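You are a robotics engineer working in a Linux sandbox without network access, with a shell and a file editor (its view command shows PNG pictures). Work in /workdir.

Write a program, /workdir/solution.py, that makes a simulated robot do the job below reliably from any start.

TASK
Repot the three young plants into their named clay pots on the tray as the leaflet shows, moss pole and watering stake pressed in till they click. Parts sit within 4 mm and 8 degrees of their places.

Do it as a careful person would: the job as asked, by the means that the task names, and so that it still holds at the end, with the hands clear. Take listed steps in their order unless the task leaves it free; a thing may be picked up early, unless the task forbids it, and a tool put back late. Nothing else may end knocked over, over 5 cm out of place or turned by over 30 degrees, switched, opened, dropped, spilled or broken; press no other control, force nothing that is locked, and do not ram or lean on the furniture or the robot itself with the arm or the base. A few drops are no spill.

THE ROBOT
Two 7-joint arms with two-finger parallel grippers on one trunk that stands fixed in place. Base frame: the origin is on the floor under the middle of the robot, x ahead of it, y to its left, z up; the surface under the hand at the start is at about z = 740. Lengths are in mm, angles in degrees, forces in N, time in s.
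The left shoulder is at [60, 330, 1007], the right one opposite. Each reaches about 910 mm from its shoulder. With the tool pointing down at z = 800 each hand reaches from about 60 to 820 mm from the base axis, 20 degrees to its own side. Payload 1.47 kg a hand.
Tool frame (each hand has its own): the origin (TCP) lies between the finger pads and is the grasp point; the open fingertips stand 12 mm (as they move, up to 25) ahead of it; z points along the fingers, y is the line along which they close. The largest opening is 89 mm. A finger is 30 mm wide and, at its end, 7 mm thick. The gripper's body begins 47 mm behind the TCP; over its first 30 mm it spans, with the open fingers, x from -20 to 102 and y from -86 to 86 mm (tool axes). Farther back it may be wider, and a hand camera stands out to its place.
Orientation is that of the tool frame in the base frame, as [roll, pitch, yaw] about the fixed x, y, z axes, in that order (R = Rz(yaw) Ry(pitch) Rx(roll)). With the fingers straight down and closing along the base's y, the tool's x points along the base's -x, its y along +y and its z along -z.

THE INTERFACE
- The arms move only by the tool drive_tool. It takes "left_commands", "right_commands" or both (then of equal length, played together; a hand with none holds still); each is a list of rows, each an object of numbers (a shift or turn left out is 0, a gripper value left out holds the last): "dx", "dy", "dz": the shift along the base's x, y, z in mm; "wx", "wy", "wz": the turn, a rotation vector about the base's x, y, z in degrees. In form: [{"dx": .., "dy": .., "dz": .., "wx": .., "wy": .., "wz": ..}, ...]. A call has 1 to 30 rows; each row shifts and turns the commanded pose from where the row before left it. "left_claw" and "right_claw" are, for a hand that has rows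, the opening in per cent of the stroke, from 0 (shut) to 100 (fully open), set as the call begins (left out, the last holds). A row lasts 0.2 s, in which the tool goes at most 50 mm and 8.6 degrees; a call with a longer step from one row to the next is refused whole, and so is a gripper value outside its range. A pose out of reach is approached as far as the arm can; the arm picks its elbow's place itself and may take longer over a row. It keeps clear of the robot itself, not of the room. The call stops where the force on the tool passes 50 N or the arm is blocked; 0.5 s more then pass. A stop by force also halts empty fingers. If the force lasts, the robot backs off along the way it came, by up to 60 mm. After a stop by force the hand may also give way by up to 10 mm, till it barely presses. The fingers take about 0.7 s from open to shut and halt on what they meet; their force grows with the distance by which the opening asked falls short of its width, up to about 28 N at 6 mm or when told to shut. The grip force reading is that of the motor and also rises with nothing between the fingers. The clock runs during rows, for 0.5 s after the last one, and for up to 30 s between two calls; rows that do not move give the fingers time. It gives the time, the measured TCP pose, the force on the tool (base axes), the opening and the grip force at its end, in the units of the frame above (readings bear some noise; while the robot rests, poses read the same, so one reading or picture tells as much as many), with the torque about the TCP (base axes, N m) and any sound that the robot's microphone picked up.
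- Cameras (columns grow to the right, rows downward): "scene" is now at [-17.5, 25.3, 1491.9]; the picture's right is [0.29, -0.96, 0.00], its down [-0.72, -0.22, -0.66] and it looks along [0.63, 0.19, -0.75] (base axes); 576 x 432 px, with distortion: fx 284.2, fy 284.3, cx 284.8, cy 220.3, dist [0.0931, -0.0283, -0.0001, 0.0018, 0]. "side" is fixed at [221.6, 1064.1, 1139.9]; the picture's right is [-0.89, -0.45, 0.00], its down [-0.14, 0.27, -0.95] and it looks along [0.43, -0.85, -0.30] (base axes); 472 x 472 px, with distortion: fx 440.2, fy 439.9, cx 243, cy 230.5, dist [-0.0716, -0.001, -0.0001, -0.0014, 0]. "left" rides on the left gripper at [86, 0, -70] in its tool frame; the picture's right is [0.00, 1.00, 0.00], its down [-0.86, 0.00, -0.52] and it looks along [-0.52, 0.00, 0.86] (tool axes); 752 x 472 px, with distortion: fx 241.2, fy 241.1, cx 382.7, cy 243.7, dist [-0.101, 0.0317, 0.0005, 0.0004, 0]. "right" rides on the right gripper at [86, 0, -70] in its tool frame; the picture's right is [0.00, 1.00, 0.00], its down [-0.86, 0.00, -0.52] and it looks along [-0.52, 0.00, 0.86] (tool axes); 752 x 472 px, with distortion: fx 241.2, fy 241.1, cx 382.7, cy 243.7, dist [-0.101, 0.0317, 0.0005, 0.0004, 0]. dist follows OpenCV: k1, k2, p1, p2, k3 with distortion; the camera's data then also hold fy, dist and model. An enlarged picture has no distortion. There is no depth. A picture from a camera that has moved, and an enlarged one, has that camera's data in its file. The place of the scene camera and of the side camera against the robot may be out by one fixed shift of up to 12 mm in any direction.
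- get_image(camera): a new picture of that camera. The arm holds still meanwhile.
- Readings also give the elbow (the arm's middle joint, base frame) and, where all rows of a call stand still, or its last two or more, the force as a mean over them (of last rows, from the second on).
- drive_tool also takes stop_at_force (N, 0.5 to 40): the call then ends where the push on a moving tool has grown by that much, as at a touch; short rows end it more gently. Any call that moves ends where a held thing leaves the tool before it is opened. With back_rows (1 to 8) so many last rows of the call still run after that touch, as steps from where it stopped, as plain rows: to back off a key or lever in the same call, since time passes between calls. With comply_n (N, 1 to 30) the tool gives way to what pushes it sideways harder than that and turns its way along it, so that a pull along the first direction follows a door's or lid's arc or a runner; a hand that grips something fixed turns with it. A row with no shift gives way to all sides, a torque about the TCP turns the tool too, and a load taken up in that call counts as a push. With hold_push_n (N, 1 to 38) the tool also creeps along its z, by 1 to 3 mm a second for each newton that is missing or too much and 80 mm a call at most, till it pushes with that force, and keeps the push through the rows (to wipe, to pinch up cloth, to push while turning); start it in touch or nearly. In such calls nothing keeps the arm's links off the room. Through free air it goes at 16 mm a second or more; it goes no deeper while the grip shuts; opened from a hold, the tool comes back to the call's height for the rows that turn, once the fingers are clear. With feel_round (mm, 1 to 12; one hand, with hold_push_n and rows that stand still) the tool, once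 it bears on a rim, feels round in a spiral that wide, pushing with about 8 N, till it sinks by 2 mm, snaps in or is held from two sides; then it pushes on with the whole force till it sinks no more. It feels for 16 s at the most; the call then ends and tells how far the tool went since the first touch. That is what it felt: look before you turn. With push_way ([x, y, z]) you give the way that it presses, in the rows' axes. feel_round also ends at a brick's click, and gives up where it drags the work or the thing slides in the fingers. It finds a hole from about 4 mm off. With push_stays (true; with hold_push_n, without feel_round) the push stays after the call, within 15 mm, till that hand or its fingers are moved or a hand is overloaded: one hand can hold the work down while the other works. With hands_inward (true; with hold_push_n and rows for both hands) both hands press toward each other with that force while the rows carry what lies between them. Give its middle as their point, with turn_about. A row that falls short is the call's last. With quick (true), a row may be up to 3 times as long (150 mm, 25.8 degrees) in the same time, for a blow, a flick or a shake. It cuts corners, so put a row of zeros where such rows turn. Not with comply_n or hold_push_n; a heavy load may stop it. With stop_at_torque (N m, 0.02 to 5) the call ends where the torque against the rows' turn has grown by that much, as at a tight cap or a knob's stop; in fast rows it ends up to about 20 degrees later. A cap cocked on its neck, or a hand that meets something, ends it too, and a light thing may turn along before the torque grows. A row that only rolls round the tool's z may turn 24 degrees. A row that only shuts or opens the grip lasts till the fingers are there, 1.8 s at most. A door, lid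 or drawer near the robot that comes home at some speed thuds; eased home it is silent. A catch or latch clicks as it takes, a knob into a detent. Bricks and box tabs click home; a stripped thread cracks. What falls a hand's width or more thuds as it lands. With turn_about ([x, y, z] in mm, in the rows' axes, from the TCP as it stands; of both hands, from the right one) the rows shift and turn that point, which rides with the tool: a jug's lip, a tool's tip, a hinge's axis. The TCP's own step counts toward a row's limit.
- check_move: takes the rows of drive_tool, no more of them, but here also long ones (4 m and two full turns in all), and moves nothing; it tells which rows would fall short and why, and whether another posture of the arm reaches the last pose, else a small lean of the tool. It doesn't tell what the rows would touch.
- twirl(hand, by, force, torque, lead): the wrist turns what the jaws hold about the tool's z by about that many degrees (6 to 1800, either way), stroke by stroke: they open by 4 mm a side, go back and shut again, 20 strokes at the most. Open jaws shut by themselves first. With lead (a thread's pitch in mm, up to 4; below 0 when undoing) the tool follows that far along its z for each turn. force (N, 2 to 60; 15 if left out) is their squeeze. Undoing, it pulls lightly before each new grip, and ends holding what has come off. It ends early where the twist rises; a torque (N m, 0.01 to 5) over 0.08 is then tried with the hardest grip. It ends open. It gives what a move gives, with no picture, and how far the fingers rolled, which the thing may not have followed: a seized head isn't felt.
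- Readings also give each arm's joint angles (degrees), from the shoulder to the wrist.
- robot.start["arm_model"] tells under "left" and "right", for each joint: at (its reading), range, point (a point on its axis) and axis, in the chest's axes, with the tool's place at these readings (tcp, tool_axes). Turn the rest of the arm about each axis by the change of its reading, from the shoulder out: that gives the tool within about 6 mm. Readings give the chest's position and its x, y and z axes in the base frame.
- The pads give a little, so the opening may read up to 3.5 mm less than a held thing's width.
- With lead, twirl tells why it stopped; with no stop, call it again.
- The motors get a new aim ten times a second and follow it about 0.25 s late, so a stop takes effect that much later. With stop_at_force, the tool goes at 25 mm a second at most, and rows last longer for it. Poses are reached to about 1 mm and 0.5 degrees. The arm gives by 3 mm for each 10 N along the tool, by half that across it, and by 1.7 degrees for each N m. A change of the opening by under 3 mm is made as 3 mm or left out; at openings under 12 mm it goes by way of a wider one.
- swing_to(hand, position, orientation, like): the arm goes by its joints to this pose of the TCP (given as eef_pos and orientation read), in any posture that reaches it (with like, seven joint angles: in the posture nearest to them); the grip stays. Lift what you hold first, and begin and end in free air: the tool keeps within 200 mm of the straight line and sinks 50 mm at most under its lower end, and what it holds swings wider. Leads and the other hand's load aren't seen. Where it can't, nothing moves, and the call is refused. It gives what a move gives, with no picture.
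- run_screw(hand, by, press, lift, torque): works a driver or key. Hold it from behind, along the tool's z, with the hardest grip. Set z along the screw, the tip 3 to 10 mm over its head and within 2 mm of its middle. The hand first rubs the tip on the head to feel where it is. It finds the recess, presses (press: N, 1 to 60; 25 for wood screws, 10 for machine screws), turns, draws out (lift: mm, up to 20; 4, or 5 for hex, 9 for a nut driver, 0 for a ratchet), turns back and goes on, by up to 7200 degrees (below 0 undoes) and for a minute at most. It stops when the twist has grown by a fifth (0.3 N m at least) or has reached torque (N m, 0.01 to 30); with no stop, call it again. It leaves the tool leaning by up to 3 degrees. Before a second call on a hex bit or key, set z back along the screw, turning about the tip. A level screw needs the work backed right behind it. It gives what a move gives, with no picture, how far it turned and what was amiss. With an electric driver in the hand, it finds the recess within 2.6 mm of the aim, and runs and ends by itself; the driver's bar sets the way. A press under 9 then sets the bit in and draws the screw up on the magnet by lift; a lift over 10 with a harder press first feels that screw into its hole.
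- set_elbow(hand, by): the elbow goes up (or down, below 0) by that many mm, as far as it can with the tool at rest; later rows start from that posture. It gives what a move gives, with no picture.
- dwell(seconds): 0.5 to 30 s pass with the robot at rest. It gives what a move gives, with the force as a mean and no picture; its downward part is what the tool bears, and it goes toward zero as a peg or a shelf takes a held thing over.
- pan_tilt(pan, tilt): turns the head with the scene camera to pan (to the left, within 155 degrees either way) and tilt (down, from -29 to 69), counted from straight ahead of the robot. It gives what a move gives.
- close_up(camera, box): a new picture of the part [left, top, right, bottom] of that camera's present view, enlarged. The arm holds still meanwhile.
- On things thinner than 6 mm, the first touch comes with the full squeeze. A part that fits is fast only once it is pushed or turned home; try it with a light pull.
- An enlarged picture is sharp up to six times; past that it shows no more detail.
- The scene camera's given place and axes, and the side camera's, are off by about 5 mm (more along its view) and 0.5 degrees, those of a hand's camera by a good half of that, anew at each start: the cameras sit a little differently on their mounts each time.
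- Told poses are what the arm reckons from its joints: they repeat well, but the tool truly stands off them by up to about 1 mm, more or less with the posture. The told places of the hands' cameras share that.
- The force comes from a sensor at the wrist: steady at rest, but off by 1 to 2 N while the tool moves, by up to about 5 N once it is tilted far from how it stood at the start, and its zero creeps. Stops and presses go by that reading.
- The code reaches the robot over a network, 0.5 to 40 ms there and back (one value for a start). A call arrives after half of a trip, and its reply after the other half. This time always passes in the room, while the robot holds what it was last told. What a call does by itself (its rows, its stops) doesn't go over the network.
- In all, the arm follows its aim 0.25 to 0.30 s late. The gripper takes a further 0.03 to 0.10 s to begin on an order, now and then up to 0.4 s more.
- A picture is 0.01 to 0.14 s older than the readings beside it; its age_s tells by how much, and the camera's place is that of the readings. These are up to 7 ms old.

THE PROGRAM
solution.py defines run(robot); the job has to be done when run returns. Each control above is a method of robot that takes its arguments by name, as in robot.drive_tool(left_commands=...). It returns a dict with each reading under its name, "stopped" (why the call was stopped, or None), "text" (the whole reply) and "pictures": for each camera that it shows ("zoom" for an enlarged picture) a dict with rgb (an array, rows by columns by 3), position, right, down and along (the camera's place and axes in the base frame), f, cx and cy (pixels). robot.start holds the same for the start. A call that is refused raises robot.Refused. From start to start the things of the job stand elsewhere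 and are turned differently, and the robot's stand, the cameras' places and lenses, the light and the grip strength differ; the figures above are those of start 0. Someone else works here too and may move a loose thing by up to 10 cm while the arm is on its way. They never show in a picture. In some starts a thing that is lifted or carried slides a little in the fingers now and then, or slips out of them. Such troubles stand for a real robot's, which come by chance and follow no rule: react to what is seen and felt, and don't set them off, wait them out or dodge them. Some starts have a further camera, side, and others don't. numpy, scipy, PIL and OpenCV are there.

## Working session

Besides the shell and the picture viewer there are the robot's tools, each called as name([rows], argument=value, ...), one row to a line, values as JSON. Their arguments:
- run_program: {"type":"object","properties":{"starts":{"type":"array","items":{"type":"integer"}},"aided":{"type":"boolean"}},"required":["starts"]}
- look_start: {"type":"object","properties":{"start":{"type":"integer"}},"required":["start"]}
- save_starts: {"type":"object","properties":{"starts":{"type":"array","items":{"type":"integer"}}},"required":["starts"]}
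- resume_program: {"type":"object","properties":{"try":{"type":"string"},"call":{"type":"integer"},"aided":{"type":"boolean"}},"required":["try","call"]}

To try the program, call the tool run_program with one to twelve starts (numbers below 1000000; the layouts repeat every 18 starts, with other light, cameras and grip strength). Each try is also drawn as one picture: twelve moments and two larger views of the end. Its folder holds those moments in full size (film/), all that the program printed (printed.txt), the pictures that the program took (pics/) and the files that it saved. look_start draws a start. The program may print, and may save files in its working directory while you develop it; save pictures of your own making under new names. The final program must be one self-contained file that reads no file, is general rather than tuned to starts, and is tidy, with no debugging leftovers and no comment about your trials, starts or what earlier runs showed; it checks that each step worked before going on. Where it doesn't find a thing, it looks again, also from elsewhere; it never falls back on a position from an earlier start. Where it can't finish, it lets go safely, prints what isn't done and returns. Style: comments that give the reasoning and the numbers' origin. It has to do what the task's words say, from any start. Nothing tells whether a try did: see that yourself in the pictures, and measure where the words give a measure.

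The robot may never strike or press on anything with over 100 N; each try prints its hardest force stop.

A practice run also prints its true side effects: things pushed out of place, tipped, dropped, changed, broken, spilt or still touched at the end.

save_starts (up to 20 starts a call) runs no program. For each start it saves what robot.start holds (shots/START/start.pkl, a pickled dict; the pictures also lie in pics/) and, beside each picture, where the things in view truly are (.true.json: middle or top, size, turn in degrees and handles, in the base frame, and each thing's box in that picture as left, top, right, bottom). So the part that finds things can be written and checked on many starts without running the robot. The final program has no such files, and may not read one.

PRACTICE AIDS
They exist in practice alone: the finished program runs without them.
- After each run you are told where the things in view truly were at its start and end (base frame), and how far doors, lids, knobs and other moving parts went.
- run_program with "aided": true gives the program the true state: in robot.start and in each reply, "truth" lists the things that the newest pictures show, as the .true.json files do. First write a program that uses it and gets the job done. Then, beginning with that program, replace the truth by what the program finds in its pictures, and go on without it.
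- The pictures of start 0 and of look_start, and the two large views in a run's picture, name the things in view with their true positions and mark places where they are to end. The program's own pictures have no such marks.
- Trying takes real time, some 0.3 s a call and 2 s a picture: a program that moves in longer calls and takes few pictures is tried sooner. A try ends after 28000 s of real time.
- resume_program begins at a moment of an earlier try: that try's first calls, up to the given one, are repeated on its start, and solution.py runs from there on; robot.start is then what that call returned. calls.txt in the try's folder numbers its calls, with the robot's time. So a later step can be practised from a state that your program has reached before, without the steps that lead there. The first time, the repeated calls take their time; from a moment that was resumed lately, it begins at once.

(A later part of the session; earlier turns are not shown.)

```bash
cd /workdir && cat src/60_routes.py src/65_hands.py
```

```text
# ---------------------------------------------------------------- routes

class Space:
    """What a hand and its load have to keep clear of: a cloud of surface points, and the bench."""

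    def __init__(self, clouds, bench):
        self.tree = cKDTree(np.vstack(clouds), balanced_tree=False)
        self.bench = bench

    def gaps(self, balls, floor=True):
        """The least gap for each set of balls [n, m, 4]; gaps over 40 mm all count as 40."""
        centres, radii = balls[..., :3], balls[..., 3]
        gap = np.full(radii.shape, 40.0)
        for part, widest in ((radii <= 14, 14), (radii > 14, 62)):
            if part.any():
                gap[part] = self.tree.query(centres[part], distance_upper_bound=widest + 40)[0] - radii[part]
        if floor:
            gap = np.minimum(gap, centres[..., 2] - radii - self.bench)
        return np.minimum(gap.min(-1), 40.0)


def placed(tools, balls):
    tools = np.asarray(tools).reshape(-1, 4, 4)
    centres = np.einsum("nij,mj->nmi", tools[:, :3, :3], balls[:, :3]) + tools[:, None, :3, 3]
    return np.concatenate([centres, np.broadcast_to(balls[None, :, 3:], centres.shape[:2] + (1,))], -1)


class Leg:
    """A straight move. A level leg turns about the vertical, which keeps a load upright; any other
    turns the fingers' direction the short way and rolls about it. laps adds whole turns."""

    def __init__(self, start, end, level=False, laps=0):
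        self.start, self.end, self.level, self.laps = start, end, level, laps
        A, B = start[:3, :3], end[:3, :3]
        self.axis = UP if level else A[:, 2]
        moved = B @ A.T @ self.axis
        cross = np.cross(self.axis, moved)
        self.swing = unit(cross) * np.arctan2(norm(cross), self.axis @ moved)
        rest = Rotation.from_rotvec(-self.swing).as_matrix() @ B @ A.T
        self.twist = Rotation.from_matrix(rest).as_rotvec() @ self.axis + 2 * np.pi * laps
        self.length = norm(end[:3, 3] - start[:3, 3])
        self.angle = np.degrees(np.hypot(self.twist, norm(self.swing)))

    def at(self, shares):
        shares = np.asarray(shares, float)[:, None]
        turn = Rotation.from_rotvec(shares * self.swing) * Rotation.from_rotvec(shares * self.twist * self.axis)
        tools = np.tile(np.eye(4), (len(shares), 1, 1))
        tools[:, :3, :3] = turn.as_matrix() @ self.start[:3, :3]
        tools[:, :3, 3] = self.start[:3, 3] + shares * (self.end[:3, 3] - self.start[:3, 3])
        return tools

    def steps(self, shift=14.0, turn=4.0):
        count = int(max(1, np.ceil(self.length / shift), np.ceil(self.angle / turn)))
        return self.at(np.arange(1, count + 1) / count)

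    def paced(self, shift, turn):
        """One pose a row, the first and last rows shorter so that nothing is jerked."""
        need = max(self.length / shift, self.angle / turn, 0.01)
        count = int(np.ceil(need + 1)) if need > 1 else 1 + (need > 0.4)
        pace = np.minimum(1.0, np.minimum(np.arange(count) + 1, count - np.arange(count)) / 2)
        return self.at(np.cumsum(pace) / pace.sum())

    def effort(self):
        return np.hypot(self.length, 4 * self.angle) + 40


def chain_of(poses, level=False):
    return [Leg(a, b, level) for a, b in zip(poses, poses[1:])]


def level_legs(start, end):
    """The two ways round between two poses of an upright load, the shorter first."""
    return sorted((Leg(start, end, True, laps) for laps in (0, 1, -1)), key=Leg.effort)[:2]


def reversed_legs(legs):
    return [Leg(leg.end, leg.start, leg.level, leg.laps * -1) for leg in legs[::-1]]


class Router:
    """Tries ways for one arm, with the given balls round its tool, on the model of the arm and the bench.
    Plans are made with full margins; ease (0 to 1) gives them up where things turned out otherwise."""

    # A swing sinks by 50 mm at most, and the tallest part tops out at 1020.
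    HIGH = 1130.0

    def __init__(self, kinematics, space, balls, ease=0.0):
        self.kinematics, self.space, self.balls, self.ease = kinematics, space, balls, ease
        self.ends = []

    def set_ends(self, poses, upward):
        """At these poses the way may be as tight as they are; the margin grows with the distance, of which the upward
        part counts by that share."""
        self.ends = [(T[:3, 3], min(self.space.gaps(placed(T, self.balls))[0] - 1.5, 4.0) - 4 * self.ease, (1, 1, upward)) for T in poses]

    def trace(self, q, legs):
        """The arm's angles after the legs, or None if it can't follow them."""
        for leg in legs:
            trail = self.kinematics.follow(q, leg.steps())
            if trail is None or not self.kinematics.allows(trail[2], 240 - 60 * self.ease).all():
                return None
            if self.kinematics.margin(trail[0]).min() < 6 - 15 * self.ease:
                return None
            if np.any(self.space.gaps(arm_balls(leg.steps(), *trail[1:])) < 6 - 10 * self.ease):
                return None
            q = trail[0][-1]
        return q

    def clear(self, legs):
        tools = np.concatenate([leg.steps() for leg in legs])
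        need = np.full(len(tools), 15 - 9 * self.ease)
        for position, gap, shares in self.ends:
            need = np.minimum(need, gap + 0.15 * np.linalg.norm((tools[:, :3, 3] - position) * shares, axis=1))
        return all(np.all(self.space.gaps(placed(tools[part], self.balls)) >= need[part])
                   for part in (slice(len(tools) // 2, len(tools) // 2 + 1), slice(None, None, 5), slice(None)))

    def inward(self, T, by):
        return shifted(T, by * unit((self.kinematics.shoulder - T[:3, 3]) * (1, 1, 0)))

    def climbs(self, q, start):
        """Ways from start up into free air, the plainest first, each with the angles at its top. They must not
        thread between leaves, which could hook on the hand."""
        self.set_ends([start], 0.8 * (1 - self.ease))
        if start[2, 3] > self.HIGH - 5:
            yield [], q
        for back, rise in ((0, 0), (0, 60), (50, 0), (0, 130), (50, 60), (100, 0), (100, 100)):
            knee = shifted(start @ pose((0, 0, -back)), rise * UP)
            for pull in (0, 70, 140, 220, -70):
                top = self.inward(shifted(knee, max(self.HIGH - knee[2, 3], 10) * UP), pull)
                legs = chain_of([start, knee, top] if back or rise else [start, top])
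                end = self.trace(q, legs) if top[0, 3] > 230 and self.clear(legs) else None
                if end is not None:
                    yield legs, end

    def descents(self, poses):
        """Ways down from free air through the poses, found backward from a good posture at the last one:
        (angles at the top, legs to the first pose, angles at the last)."""
        onward = chain_of(poses)
        for posture in self.kinematics.postures(poses[-1]):
            q = self.trace(posture, reversed_legs(onward))
            for legs, top in self.climbs(q, poses[0]) if q is not None else ():
                end = self.trace(top, reversed_legs(legs) + onward)
                if end is not None:
                    yield top, reversed_legs(legs), end
                    break

    def carry(self, q, start, goal, then):
        """A way that keeps the load upright: straight, or up, across and down, also bowed toward the shoulder.
        From its end the arm has to be able to follow the poses in then. Gives the legs and the angles after those."""
        self.set_ends([start, goal], 0)
        heights = max(start[2, 3], goal[2, 3]) + np.array([0, 40, 80, 125, 175, 230, 290])
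        for whole in level_legs(start, goal):
            routes, failures = [], 0
            for height in heights:
                a, b = (shifted(T, (height - T[2, 3]) * UP) for T in (start, goal))
                for bow in (0, 80, 160, -70):
                    middle = self.inward(whole.at([0.5])[0], bow)
                    middle[2, 3] = height
                    routes += [[start, first, middle, last, goal] for first in (start, a) for last in (goal, b)]
            routes = np.array(routes)
            routes = routes[np.isfinite(self.kinematics.best(routes[:, 1:4], 12.0)[-1][:, int(q[5] < 0)]).reshape(-1, 3).all(1)]
            spans = np.linalg.norm(np.diff(routes[..., :3, 3], axis=1), axis=-1)
            for k in np.argsort((spans + 30 * (spans > 0.5)).sum(1)):
                legs = [leg for leg in chain_of(routes[k], True) if leg.length > 0.5 or leg.angle > 0.2]
                if failures < 5 and (not legs or self.clear(legs)):
                    end = self.trace(q, legs + chain_of([goal, *then]))
                    if end is not None:
                        return legs, end
                    failures += 1
        return None, None

    def swings(self, start, goal):
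        """Ways between two postures in free air, as the postures to swing to in turn. The joints move evenly, if need
        be by way of a more upright arm; each stretch is so short that the robot has no cause to seek its own way."""
        for upright_share in (0, 0.25, 0.5, 0.75):
            middle = (start + goal) / 2 * (1 - upright_share * np.array([0, 1, 0, 1, 0, 0, 0]))
            path = np.vstack([np.linspace(start, middle, 21), np.linspace(middle, goal, 21)[1:]])
            tools, points, axes = (np.array(part) for part in zip(*map(self.kinematics.chain, path)))
            links = arm_balls(tools, points[:, 3], points[:, 4], axes[:, 4])
            if min(self.space.gaps(placed(tools, self.balls))[3:-3].min() - 30, self.space.gaps(links)[3:-3].min() - 15) < 0:
                continue
            tips, stops = tools[:, :3, 3], [0]
            while stops[-1] < 40:
                i = stops[-1]
                stops.append(next(j for j in range(20 if upright_share and i < 20 else 40, i, -1)
                                  if np.linalg.norm(tips[i:j + 1] - np.linspace(tips[i], tips[j], j - i + 1), axis=1).max() < 170
                                  and tips[i:j + 1, 2].min() > min(tips[i, 2], tips[j, 2]) - 40))
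            yield path[stops[1:]]


# ---------------------------------------------------------------- moving a hand

class Trouble(Exception):
    """A step did not go as it should."""


class Hand:
    STROKE = 88.8

    def __init__(self, rig, name, side):
        self.rig, self.name, self.side = rig, name, side
        self.kinematics = Kinematics(rig.state["arm_model"][name], np.array(rig.state["chest position"]))
        self.gape = self.STROKE
        # The part in the fingers, its pose in the tool's frame, and the pose to back out to from round a part.
        self.load, self.hold, self.exit = None, None, None
        self.clicked, self.slipped = False, False
        # Beside the bench, where the arm hides nothing from the head and is out of the other's way.
        self.rest = pose((220, 800 * side, 1130), tool_axes(65 * side, 20, 90 * side))

    def reading(self, key):
        return np.array(self.rig.state[f"{self.name}_{key}"], float)

    @property
    def tool(self):
        return pose(self.reading("eef_pos"), Rotation.from_euler("xyz", self.reading("orientation"), degrees=True).as_matrix())

    @property
    def angles(self):
        return self.reading("joint angles")

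    @property
    def opening(self):
        return float(self.reading("opening"))

    @property
    def at_rest(self):
        return norm(self.tool[:3, 3] - self.rest[:3, 3]) < 20

    def balls(self):
        if self.load is None:
            return hand_balls(self.gape)
        return np.vstack([hand_balls(round(self.opening)), placed(self.hold, self.load.balls)[0]])

    def call(self, rows, **options):
        self.rig.state = self.rig.robot.drive_tool(**{self.name + "_commands": rows}, **options)
        self.clicked |= any(line.startswith("heard") and "snap" in line for line in self.rig.state["text"].splitlines())
        if self.load is not None:
            self.load.T = self.tool @ self.hold
            # Even a stalk reads over 2 mm.
            if self.opening < 1:
                name, self.load, self.slipped = self.load.name, None, True
                raise Trouble(f"the {name} slipped out of the fingers")
            if self.opening < 12 and isinstance(self.load, Plant) and not self.slipped:
                self.report_slide()
        return self.rig.state["stopped"]

    def report_slide(self):
        """A plant that has slid off its stub hangs by the stalks, about 35 mm lower."""
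        self.hold, self.slipped = self.hold @ pose(-35 * UP), True
        self.load.T = self.tool @ self.hold
        raise Trouble(f"the {self.load.name} slid down in the fingers")

    def drive(self, tools, **options):
        """Through the poses, one a row, and one row at rest. Gives why it was stopped, or None."""
        tools = [self.tool, *tools]
        rows = [dict(zip(("dx", "dy", "dz", "wx", "wy", "wz"), np.r_[b[:3, 3] - a[:3, 3], turn_between(a, b)].tolist()))
                for a, b in zip(tools, tools[1:])] + [{}]
        for part in np.array_split(np.array(rows), (len(rows) + 29) // 30):
            stopped = self.call(list(part), **options)
            if stopped:
                return stopped
        return None

    def follow(self, legs, pace=(44.0, 7.8), **options):
        stopped = self.drive([tool for leg in legs for tool in leg.paced(*pace)], **options)
        if stopped:
            raise Trouble(f"the {self.name} arm was stopped: {stopped}")
        if norm(self.tool[:3, 3] - legs[-1].end[:3, 3]) > 8 or norm(turn_between(self.tool, legs[-1].end)) > 4:
            raise Trouble(f"the {self.name} arm fell short")

    def glide(self, goal, pace=(22.0, 5.0), **options):
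        self.follow([Leg(self.tool, goal)], pace, **options)

    def settle(self, goal, within=0.5):
        """A move ends up to 1.5 mm off; a second, short one takes that out."""
        for _ in range(2):
            if norm(self.tool[:3, 3] - goal[:3, 3]) > within or norm(turn_between(self.tool, goal)) > within / 2:
                self.glide(goal)

    def feel(self, goal, force, step=5.0):
        """Straight toward goal till the push grows by force. True if something was touched."""
        if self.drive(Leg(self.tool, goal).steps(step, 2.0), stop_at_force=force):
            return True
        # Against less force the springy arm just stays behind its aim, which then has to be taken back.
        lag = (goal - self.tool)[:3, 3]
        if norm(lag) > 3.5:
            self.drive(Leg(self.tool, shifted(self.tool, -lag)).steps())
        return norm(lag) > 3.5

    def claw(self, gape):
        return {self.name + "_claw": float(np.clip(100 * gape / self.STROKE, 0, 100))}

    def set_claw(self, gape):
        self.gape = gape
        self.call([{}], **self.claw(gape))

    def swing(self, angles):
        goal = self.kinematics.chain(angles)[0]
        orientation = Rotation.from_matrix(goal[:3, :3]).as_euler("xyz", degrees=True)
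        self.rig.state = self.rig.robot.swing_to(hand=self.name, position=goal[:3, 3].tolist(),
                                                 orientation=orientation.tolist(), like=np.array(angles).tolist())
        if self.rig.state["stopped"]:
            raise Trouble(f"the {self.name} arm was stopped: {self.rig.state['stopped']}")
```

```bash
cd /workdir && cat src/70_plans.py src/72_mount.py src/74_finding.py
```

```text
# ---------------------------------------------------------------- choosing a grip

class Bench:
    """The parts as last seen, and the fixed things round them."""

    def __init__(self):
        self.tray, self.pack, self.block, self.leaflet = Tray(), Pack(), Block(), Leaflet()
        self.pots = [Pot("terracotta pot", 25), Pot("cream pot", 29), Pot("slate pot", 33)]
        self.discs = [Disc(f"drain disc for the {pot.name}") for pot in self.pots]
        self.plants = make_plants()
        self.canes = [Cane("moss pole", [(12.3, 35), (12.3, 222)], 205.0),
                      Cane("watering stake", [(8, 32), (8, 76), (14, 94), (14, 124)], 70.0)]
        self.things = [self.tray, self.pack, self.block, *self.pots, *self.discs, *self.plants, *self.canes, self.leaflet]
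        # The robot's columns and mast with the margin that it keeps, the fence, and the neighbours' kits.
        self.fixed = [lathe([(90, 740), (90, 1090), (0, 1090)], (60, y), 14) for y in (330, -330)] + [
            lathe([(70, 740), (70, 1550)], (-60, 0), 14), sheet((945, -900, BENCH), (0, 1800, 0), (0, 0, 700), 15),
            sheet((835, -370, BENCH), (0, -400, 0), (110, 0, 270), 12), slab((665, -425), 330, 230, 25),
            slab((665, -690), 330, 300, 150), slab((620, 940), 440, 300, 150)]

    def space(self, without=(), extra=()):
        parts = [thing.points() for thing in self.things if thing.T is not None and thing not in without]
        return Space(self.fixed + parts + list(extra), BENCH)

    def home(self, thing):
        """The part that takes the thing, and the thing's pose in it, as the leaflet shows."""
        if thing in self.pots:
            return self.tray, self.tray.ring(self.pots.index(thing) - 1)
        if thing in self.canes:
            plant = self.plants[2 * self.canes.index(thing)]
            return plant, plant.T @ pose((*Plant.SOCKET, Plant.SEAT))
        pot = self.pots[(self.discs + self.plants).index(thing) % 3]
        height = Pot.FLOOR + Disc.THICK * (thing in self.plants)
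        return pot, upright(*pot.at + height * UP, yaw_of(self.tray.T) + 110 * (thing is self.plants[2]))

    def is_home(self, thing, distance=8.0, angle=12.0):
        """A disc's or cane's yaw is set as it is put in, and not judged afterward."""
        if any(part.T is None for part in (thing, self.tray, *self.pots)) or thing in self.canes and any(p.T is None for p in self.plants):
            return False
        return norm(thing.at - self.home(thing)[1][:3, 3]) < distance and (len(thing.turns) > 2 or abs(self.skew(thing)) <= angle)

    def skew(self, thing):
        return wrap(yaw_of(thing.T) - yaw_of(self.home(thing)[1]), 360 / len(thing.turns))

    def cane_in(self, plant):
        return next((cane for cane in self.canes if self.is_home(cane) and self.home(cane)[0] is plant), None)


class Move:
    """One part carried by one hand: the tool's pose in the part's frame, where the part is taken and set down,
    and the ways (in the tool's frame) by which the open hand comes and leaves. A final move takes it home."""

    def __init__(self, hand, thing, k, source, target, way_in, way_out):
        self.hand, self.thing, self.k, self.source, self.target = hand, thing, k, source, target
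        self.grip, self.width, _ = (column[k] for column in thing.grip_table())
        self.gape, self.release = np.minimum(self.width + np.array(thing.slack), Hand.STROKE)
        self.way_in, self.way_out, self.descent, self.final = way_in, way_out, None, True
        self.pick = (hand, k, source.tobytes())

    def pick_poses(self):
        grasp = self.source @ self.grip
        return [grasp @ pose(self.way_in), grasp, shifted(grasp, self.thing.lift_at(self.source) * UP)]

    def put_poses(self):
        seat = self.target @ self.grip
        return [shifted(seat, self.thing.lift_at(self.target) * UP), seat, seat @ pose(self.way_out)]


class Planner:
    WAY, LEAST_GAP, FAIR = 70.0, 2.0, 14.0

    def __init__(self, bench, thing):
        self.bench, self.thing = bench, thing
        self.grips, self.widths, self.dislike = thing.grip_table()
        self.usual = np.flatnonzero(np.isfinite(self.dislike))
        self.others, self.own = bench.space(without=[thing]), Space([thing.cloud], -1000)
        # What has been worked out already, and the picks that no way leads down to.
        self.known, self.cut_off = {}, set()
        # Free spots on the bench, for all but a cane, which can't stand by itself.
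        grid = np.array([(x, y, BENCH) for x in (420, 490, 560, 630, 700) for y in range(-250, 620, 70)])
        columns = np.array([[(x, y, BENCH + z, 60) for z in (30, 130, 230)] for x, y, _ in grid])
        self.spots = [upright(*spot, yaw) for spot in grid[self.others.gaps(columns, floor=False) > 20]
                      for yaw in range(0, 360, 30 if thing.round else 20) if not isinstance(thing, Cane)]

    def spots_nearby(self):
        spots = [upright(*T[:3, 3], yaw_of(self.thing.T)) for T in self.spots if yaw_of(T) == 0]
        return sorted(spots, key=lambda T: norm(T[:3, 3] - self.thing.at))[:5]

    def sweep(self, space, tool, shift, balls):
        """The least gap along a straight move: roughly first, then, as leaves are thin, every 5 mm."""
        for spacing in (24, 5):
            tools = np.tile(tool, (int(norm(shift) / spacing) + 2, 1, 1))
            tools[:, :3, 3] += np.linspace(np.zeros(3), shift, len(tools))
            gap = space.gaps(placed(tools, balls)).min()
            if not self.LEAST_GAP <= gap < 18:
                break
        return gap

    def access(self, k, T, leaving):
        """With the part at T: the least gap round the hand at grip k, on its best way to it, and that way."""
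        grip, gape = self.grips[k], min(self.widths[k] + self.thing.slack[leaving], Hand.STROKE)
        key = (np.round(T @ grip, 2) + 0.0).tobytes(), gape
            opened, shut = hand_balls(gape), hand_balls(self.widths[k])
            gap, best = self.others.gaps(placed(T @ grip, opened))[0], (-1.0, None)
            if gap >= self.LEAST_GAP:
                gap = min(gap, self.sweep(self.others, T @ grip, self.thing.lift_at(T) * UP, shut))
            if gap >= self.LEAST_GAP:
                for way in self.WAY * unit(np.array([-grip[:3, 2], UP - grip[:3, 2], -grip[:3, 2] * (1, 1, 0.01), UP])):
                    least = min(gap, self.sweep(self.own, grip, way, opened), self.sweep(self.others, T @ grip, T[:3, :3] @ way, opened))
                    if least > best[0] + 1.0:
                        best = (least, way @ grip[:3, :3])
                    if least > min(gap - 1, 7):
                        break
            self.known[key] = best

    def comfort(self, hand, places, which):
        """For [place, grip of which, bend of the wrist]: the arm's cost there or lifted off it, and joints 5 and 7."""
        low, high = np.split(self.postures(hand, [*places, *(shifted(T, self.thing.lift_at(T) * UP) for T in places)], which), 2)
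        low[..., 0] = np.maximum(low[..., 0], high[..., 0])
        return low

    def postures(self, hand, places, which):
        """The cost is inf where the arm can't reach or its links would touch something."""
        tools = (np.array(places)[:, None] @ self.grips[which][None]).reshape(-1, 4, 4)
        # On a round part many pairs of place and grip come to the same pose of the tool.
        _, first, same = np.unique(np.round(tools, 2).reshape(-1, 16) + 0.0, axis=0, return_index=True, return_inverse=True)
        tools = tools[first]
        table = np.tile([np.inf, 0, 0], (len(tools), 2, 1))
        flange = tools[:, :3, 3] - norm(hand.kinematics.hand) * tools[:, :3, 2]
        near = np.flatnonzero(np.linalg.norm(flange - hand.kinematics.shoulder, axis=1) < hand.kinematics.stretch + 80)
        for part in np.array_split(near, len(near) // 500 + 1) if len(near) else ():
            q, elbows, wrists, forearms, cost = hand.kinematics.best(tools[part], 12.0)
            fine = np.nonzero(np.isfinite(cost))
            if len(fine[0]):
                links = arm_balls(tools[part[fine[0]]], elbows[fine], wrists[fine], forearms[fine])
                cost[fine] = np.where(self.others.gaps(links) > 8, cost[fine], np.inf)
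            table[part] = np.stack([cost, q[..., 4], q[..., 6]], -1)
        return table[same.ravel()].reshape(len(places), -1, 2, 3)

    @staticmethod
    def effort(a, b):
        """The cost of going between two entries of comfort. A wrist that has to turn far runs into its stops."""
        return (a[..., 0] + b[..., 0] + np.sum(((a[..., 1:] - b[..., 1:]) / 130) ** 4, -1)).min(-1)

    @staticmethod
    def tightness(gap):
        return (max(10.0 - gap, 0.0) / 3.5) ** 2

    def moves(self, hands, source, targets, enough=25):
        """The best moves from source to any of the targets, as (cost, move)."""
        candidates = []
        for hand, extra in hands:
            first = self.comfort(hand, [source], np.arange(len(self.grips)))[0]
            which = np.flatnonzero(np.isfinite(first[..., 0].min(1) + self.dislike))
            if len(which):
                turn = np.array([wrap(yaw_of(target) - yaw_of(source)) / 150 for target in targets]) ** 2
                cost = self.effort(first[which], self.comfort(hand, targets, which)) + self.dislike[which] + extra + turn[:, None]
                candidates += [(cost[j, i], hand, which[i], j) for j, i in zip(*np.nonzero(np.isfinite(cost)))]
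        found = []
        for cost, hand, k, j in sorted(candidates, key=lambda entry: entry[0]):
            if len(found) >= enough and (cost > found[0][0] or len(found) >= 6 * enough):
                break
            gap_in, way_in = self.access(k, source, False)
            if gap_in >= self.LEAST_GAP:
                gap_out, way_out = self.access(k, targets[j], True)
                if gap_out >= self.LEAST_GAP:
                    move = Move(hand, self.thing, k, source, targets[j], way_in, way_out)
                    found.append((cost + self.tightness(gap_in) + self.tightness(gap_out), move))
                    found.sort(key=lambda entry: entry[0])
        return found

    def usable(self, hands, places, leaving, count):
        """The count best grips at any of the places, as (cost of the grip, hand, k, its entry of comfort)."""
        candidates, found = [], []
        for hand, extra in hands:
            table = self.comfort(hand, places, self.usual)
            cost = table[..., 0].min(-1) + self.dislike[self.usual] + extra
            candidates += [(cost[j, k], hand, k, j, table[j, k]) for j, k in zip(*np.nonzero(np.isfinite(cost)))]
        for cost, hand, k, j, entry in sorted(candidates, key=lambda entry: entry[0]):
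            gap, _ = self.access(k, places[j], leaving)
            if gap >= self.LEAST_GAP and not any(other[1:3] == (hand, k) for other in found):
                found.append((cost - entry[:, 0].min() + self.tightness(gap), hand, k, entry))
            if len(found) == count:
                break
        return found

    def on_spots(self, hand, k):
        """The entries of comfort for grip k at every free spot."""
        if (hand, k) not in self.known:
            self.known[hand, k] = self.comfort(hand, self.spots, [k])[:, 0]
        return self.known[hand, k]

    def stopovers(self, hands, source, targets, stops):
        """Moves to a free spot from which the part should reach a target with stops - 1 further stopovers,
        as (cost of the whole chain, move), the cheapest first."""
        starts, ends = self.usable(hands, [source], False, 14), self.usable(hands, targets, True, 14)
        if not (self.spots and starts and ends):
            return
        first, last = (np.array([cost + self.effort(entry, self.on_spots(hand, k)) for cost, hand, k, entry in grips])
                       for grips in (starts, ends))
        rest = last.min(0)
        if stops > 1:
            tables = [self.on_spots(hand, k) for hand, _ in hands for k in self.usual[::len(self.usual) // 8 + 1]]
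            near = np.argsort(rest)[:60]
            rest = np.min([(self.effort(table[:, None], table[None, near]) + rest[near]).min(1) for table in tables], 0)
        way = sum(np.array([norm(spot[:3, 3] - T[:3, 3]) for spot in self.spots]) for T in (source, targets[0]))
        rest = rest + way / 400
        for j in np.argsort(first.min(0) + rest)[:80]:
            for i in np.argsort(first[:, j])[:3]:
                _, hand, k, _ = starts[i]
                gap, way_out = self.access(k, self.spots[j], True)
                move = Move(hand, self.thing, k, source, self.spots[j], self.access(k, source, False)[1], way_out)
                if np.isfinite(first[i, j] + rest[j]) and gap >= self.LEAST_GAP and move.pick not in self.cut_off:
                    yield first[i, j] + rest[j], move
                    break

    def turnable(self, move):
        """A quick test of the joints alone, before the costly one."""
        kinematics, (_, grasp, lifted), (above, seat, _) = move.hand.kinematics, move.pick_poses(), move.put_poses()
        for posture in kinematics.postures(grasp):
            for whole in level_legs(lifted, above):
                middle = whole.at([0.5])[0]
                for bow, rise in ((70, 50), (-30, 140)):
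                    top = shifted(middle, bow * unit((kinematics.shoulder - middle[:3, 3]) * (1, 1, 0)) + rise * UP)
                    legs = chain_of([grasp, lifted, top, above, seat], True)
                    if kinematics.follow(posture, np.concatenate([leg.steps(35, 8) for leg in legs])) is not None:
                        return True
        return False

    def rehearsed(self, move, ease=0.0):
        """True if the arm can be led through the whole move, from free air back to free air."""
        if not (ease or self.turnable(move)):
            return False
        kinematics, pick, put = move.hand.kinematics, move.pick_poses(), move.put_poses()
        before, after = (Router(kinematics, self.bench.space([self.thing], [apply(T, self.thing.cloud)]), hand_balls(gape), ease)
                         for T, gape in ((move.source, move.gape), (move.target, move.release)))
        load = placed(inverse(move.grip), self.thing.balls)[0]
        loaded = Router(kinematics, self.others, np.vstack([hand_balls(move.width), load]), ease)
        for move.descent in before.descents(pick):
            _, angles = loaded.carry(move.descent[2], pick[2], put[0], put[1:])
            if angles is not None and any(True for _ in after.climbs(angles, put[2])):
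                return True
        if move.descent is None:
            self.cut_off.add(move.pick)
        return False

    def renewed(self, move):
        """True if a move planned earlier still works, now that the part stands where it does."""
        move.source = self.thing.T
        gap, move.way_in = self.access(move.k, move.source, False)
        return gap >= self.LEAST_GAP and any(self.rehearsed(move, ease) for ease in (0.0, 0.5))

    def chain(self, hands, source, targets, stops, limit, tries):
        """A rehearsed list of moves with that many stopovers and a cost under limit, or an empty one."""
        moves = self.stopovers(hands, source, targets, stops) if stops else self.moves(hands, source, targets, tries)
        for cost, move in islice((entry for entry in moves if entry[1].pick not in self.cut_off), tries):
            if cost < limit and self.rehearsed(move):
                move.final = not stops
                rest = self.chain(hands, move.target, targets, stops - 1, limit, 4) if stops else []
                if rest or not stops:
                    return [move] + rest
        return []

    def choose(self, hands, targets):
        """The moves that take the part to one of the targets. A stopover is better than a cramped grip."""
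        for stops, limit in ((0, self.FAIR), (1, 2 * self.FAIR), (0, np.inf), (2, np.inf), (1, np.inf)):
            moves = self.chain(hands, self.thing.T, targets, stops, limit, 20)
            if moves:
                return moves
        return []


# ---------------------------------------------------------------- the hand cameras' mounts

# The mount as given; the true one is a few millimetres off it, anew at each start.
MOUNT = pose((86.3, 0, -70.3), Rotation.from_rotvec((-24.41, -24.41, 87.58), degrees=True).as_matrix())


def finger_outline():
    """Edges of the fully open fingers (dark on whatever lies behind) in the tool frame, measured on pictures."""
    edges = np.vstack([line_edge(a, b, across, -LIGHT, count) for a, b, across, count in (
        ((-8.9, 44.4, 10.05), (11.1, 44.4, 10.05), (0, -1, 1), 12), ((-13.6, 44.4, 4.1), (-13.6, 44.4, -23.9), (-1, -1, 0), 16),
        ((16.3, 51.4, 5.1), (16.3, 51.4, -1.9), (1, 1, 0), 6), ((15.7, 52.95, -7.9), (15.7, 52.9, -25.9), (1, 1, 0), 12),
        ((14.9, 47.5, 10.6), (14.9, 50, 10.6), (0, 0, 1), 5), ((7.1, 71.1, -39.9), (7.1, 79.8, -48.9), (0, 1, 1), 12))])
    return np.vstack([edges, edges * np.r_[[1, -1, 1] * 3, 1, 1, 1]])


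def true_mount(picture):
    """The camera's pose on the tool, from where its picture shows the open fingers."""
    edges, view = finger_outline(), View(picture, MOUNT)
    ticks = np.arange(-8, 8.1, 0.8)
    shifts = np.stack(np.meshgrid(ticks, ticks, ticks), -1).reshape(-1, 3)
    pixels, normal = view.pixels(edges[:, :3] + shifts[:, None]), edge_normals(view, np.eye(4), edges)[2]
    score = np.clip((view.colours(pixels + 2 * normal) - view.colours(pixels - 2 * normal)) @ LIGHT, -0.1, 0.3).sum(1)
    fingers, _ = fit_outline([(view, edges)], pose(shifts[score.argmax()]), (2, 2, 2, 0, 0, 0), (1.2, 1.0))
    return inverse(fingers) @ MOUNT


# ---------------------------------------------------------------- finding the parts in pictures

Fix = namedtuple("Fix", "T match count")
FAR_ABOVE = 2000 * UP


def screens_of(things, but):
    """The things as balls so large that no ray slips through between them."""
    return np.vstack([Thing.screens] + [placed(thing.T, thing.balls * (1, 1, 1, 3))[0] for thing in things
                                        if thing is not but and thing.T is not None])


def sights_of(views, thing, T, others=(), held=False):
    """For each view, that part of the thing's outline at T which nothing hides."""
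    screens = np.vstack([placed(T, thing.screens)[0], screens_of(others, thing)])
    outlines = [thing.outline(apply(inverse(T), view.eye)) for view in views]
    return [(view, outline[view.shows(apply(T, outline[:, :3]), screens) & (held | (outline[:, 2] >= thing.sunk))])
            for view, outline in zip(views, outlines)]


def trial_turns(thing, T, turn, step):
    """Yaws so close that no point of the thing moves by more than one and a half steps between them."""
    pitch = np.degrees(1.5 * step / np.abs(thing.cloud @ T[:2, :3].T).max())
    return [0.0] if thing.round else np.linspace(-turn, turn, 2 * int(turn / pitch) + 3)


def locate(views, thing, T, others, span=12.0, turn=8.0):
    """The thing within span (mm) of T, at the same height and turned about the vertical by turn (degrees) at most.
    The count tells how many edge points are in sight."""
    step = max(span / 12, 1.0)
    for stage in ("search", "fit"):
        sights = sights_of(views, thing, T, others)
        count = sum(len(outline) for _, outline in sights)
        if count < 20:
            return Fix(T, 0.0, count)
        if stage == "search":
            T = search(sights, T, span, step, trial_turns(thing, T, turn, step))[0]
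    rolls = 4 * is_fallen(T)
    return Fix(*fit_outline(sights, T, (4, 4, rolls / 4, rolls, rolls, 4 * (not thing.round)), (2.0 * step, 2.0, 1.5)), count)


def hunt(views, thing, others, around, span, turn=0.0, count=3, known=()):
    """All the places within span of around where the thing matches, the best first. Those in known are always tried."""
    outline, starts = thing.outline(FAR_ABOVE), [T for T in known if T is not None]
    for group in [views] + [[view] for view in views] * thing.round:
        starts += search([(view, outline) for view in group], around, span, 2.5, trial_turns(thing, around, turn, 3.5), count)
    fixes = [locate(views, thing, T, others, 6.0, 5.0) for T in apart(starts, lambda T: T, 6.0)]
    return apart(sorted((fix for fix in fixes if fix.match > thing.sure), key=merit, reverse=True), lambda fix: fix.T, 40.0)


def hunt_fallen(views, plant, others, around, span):
    """The places where the plant matches lying on its side. Its root ball is sought first, which looks the same
    however it has rolled."""
    def ball_of(outline):
        return outline[outline[:, 2] < 72]

    def fitted(T, part, spread):
        sights = [(view, part(outline)) for view, outline in sights_of(views, plant, T, others)]
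        return Fix(*fit_outline(sights, T, spread, (12, 6, 3), apply(T, 35 * UP)), sum(len(outline) for _, outline in sights))

    around = around @ Plant.FALLEN
    outline = ball_of(plant.outline(FAR_ABOVE @ around[:3, :3]))
    balls = [fitted(T, ball_of, (8, 8, 0, 0, 0, 15)) for T in search([(view, outline) for view in views], around, span, 5.0, range(0, 360, 15), 40)]
    fixes = [fitted(ball.T @ upright(0, 0, 0, roll), np.array, (4, 4, 1, 6, 6, 6))
             for ball in sorted(balls, key=merit)[-3:] for roll in range(0, 360, 15)]
    return [locate(views, plant, fix.T, others, 4.0, 2.0) for fix in sorted(fixes, key=merit)[-2:]]


def merit(fix):
    """A match counts for less where little of the thing is in sight."""
    return fix.match * fix.count / (fix.count + 15)


def apart(entries, pose_of, distance):
    kept = []
    for entry in entries:
        if all(norm((pose_of(entry) - pose_of(other))[:2, 3]) > distance for other in kept):
            kept.append(entry)
    return kept


def warmth(views, T):
    """Red over blue on the far inner wall of a pot at T: most for terracotta, least for slate."""
    wall, tones = circle_edge(47, 91, WARM), []
    for view in views:
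        points = apply(T, wall[~facing(apply(inverse(T), view.eye), wall, -0.1), :3])
        tones += list(view.colours(view.pixels(points[view.shows(points)])) @ WARM)
    return np.median(tones) if tones else 0.0


def slots(views, T):
    """A disc's twelve dark slots as a wave round its top: the yaw nearest to that of T, and the depth in the clearest view."""
    points = np.vstack([ring(radius, Disc.THICK, 120) for radius in (16, 18, 20, 22)])
    wave, sums = np.exp(12j * np.arctan2(points[:, 1], points[:, 0])), [0j]
    for view in views:
        seen = view.shows(apply(T, points))
        if seen.sum() > 100:
            light = view.colours(view.pixels(apply(T, points[seen]))) @ LIGHT
            sums.append(np.mean((np.median(light) - light).clip(-0.3, 0.5) * wave[seen]))
    return yaw_of(T) + np.degrees(np.angle(sum(sums))) / 12, np.abs(sums).max()


def label_yaw(view, pot, others):
    """A pot's yaw (0 to 180) from the print on its collar: there the colour changes sharply from degree to degree."""
    aside = np.arange(-74.0, 75)
    angles = bearing(view.eye - pot.at) + aside
    points = pot.at + np.array([[54.4 * heading(angle) + z * UP for angle in angles] for z in (89, 90.5, 92, 93.5)])
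    colours = view.colours(view.pixels(points))
    # Toward the pot's sides the letters crowd together and blur: less change is asked for there, and it counts for less.
    frontal = np.cos(np.radians(aside)) ** 2
    change = np.linalg.norm(np.gradient(colours, axis=1), axis=-1).mean(0) / (0.04 + 0.12 * frontal)
    seen = frontal * view.shows(points[1], screens_of(others, pot))
    printed = np.minimum(ndimage.grey_closing(change, 5), 1) * seen
    # With the letters closed over, the paper is a band that is bluer than any of the pots; it ends 41 degrees from its middle.
    paper = ndimage.grey_closing(colours[..., 2], (1, 9)).mean(0)
    rise = np.clip(ndimage.correlate1d(paper, [-1, -1, 0, 1, 1]) / 0.6, -1, 1) * ndimage.minimum_filter1d(seen, 5)
    yaws = np.arange(180.0)
    off_middle = wrap(angles - yaws[:, None] - 90, 180)
    ends = -np.sign(off_middle) * (np.abs(np.abs(off_middle) - 41) < 1.5)
    score = (np.abs(off_middle) < pot.lettering) @ (printed - 0.45 * seen) + 3 * ends @ rise
    return yaws[ndimage.gaussian_filter1d(score, 1.5, mode="wrap").argmax()]


def track(view, thing, hold):
    """The held thing's pose in the tool's frame, in which the view is given too. It may have slid along the pads
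    or swivelled between them. A cane's lean shows only at its lower end."""
    sights, fixes = sights_of([view], thing, hold, held=True), []
    swivel = 0.2 if thing.round and np.sum(sights[0][1][:, 2] < 45) < 10 else thing.swivel
    slides = [(0, 0, 0), (0, 0, 6), (0, 0, -6), (6, 0, 0), (-6, 0, 0), *np.outer((-12, -19, -26), hold[:3, 2])]
    turns = [*3 * np.eye(3), *-3 * np.eye(3), *[(0, turn, 0) for turn in (-6, -4.5, -1.5, 1.5, 4.5, 6)]] if swivel > 1 else []
    for change in [(*slide, 0, 0, 0) for slide in slides] + [(0, 0, 0, *turn) for turn in turns]:
        T = nudged(hold, np.array(change, float), np.zeros(3))
        T, _ = fit_outline(sights, T, (5, 1, 5, swivel, swivel, swivel), (5.0, 3.0, 1.5), np.zeros(3))
        fixes.append(Fix(T, match(sights, T), len(sights[0][1])))
    best = max(fixes, key=lambda fix: fix.match - 0.004 * norm(fix.T[:3, 3] - hold[:3, 3]))
    sights = sights_of([view], thing, best.T, held=True)
    return Fix(*fit_outline(sights, best.T, (2, 0.5, 2, *[swivel / 2] * 3), (2.0, 1.2), np.zeros(3)), best.count)
```

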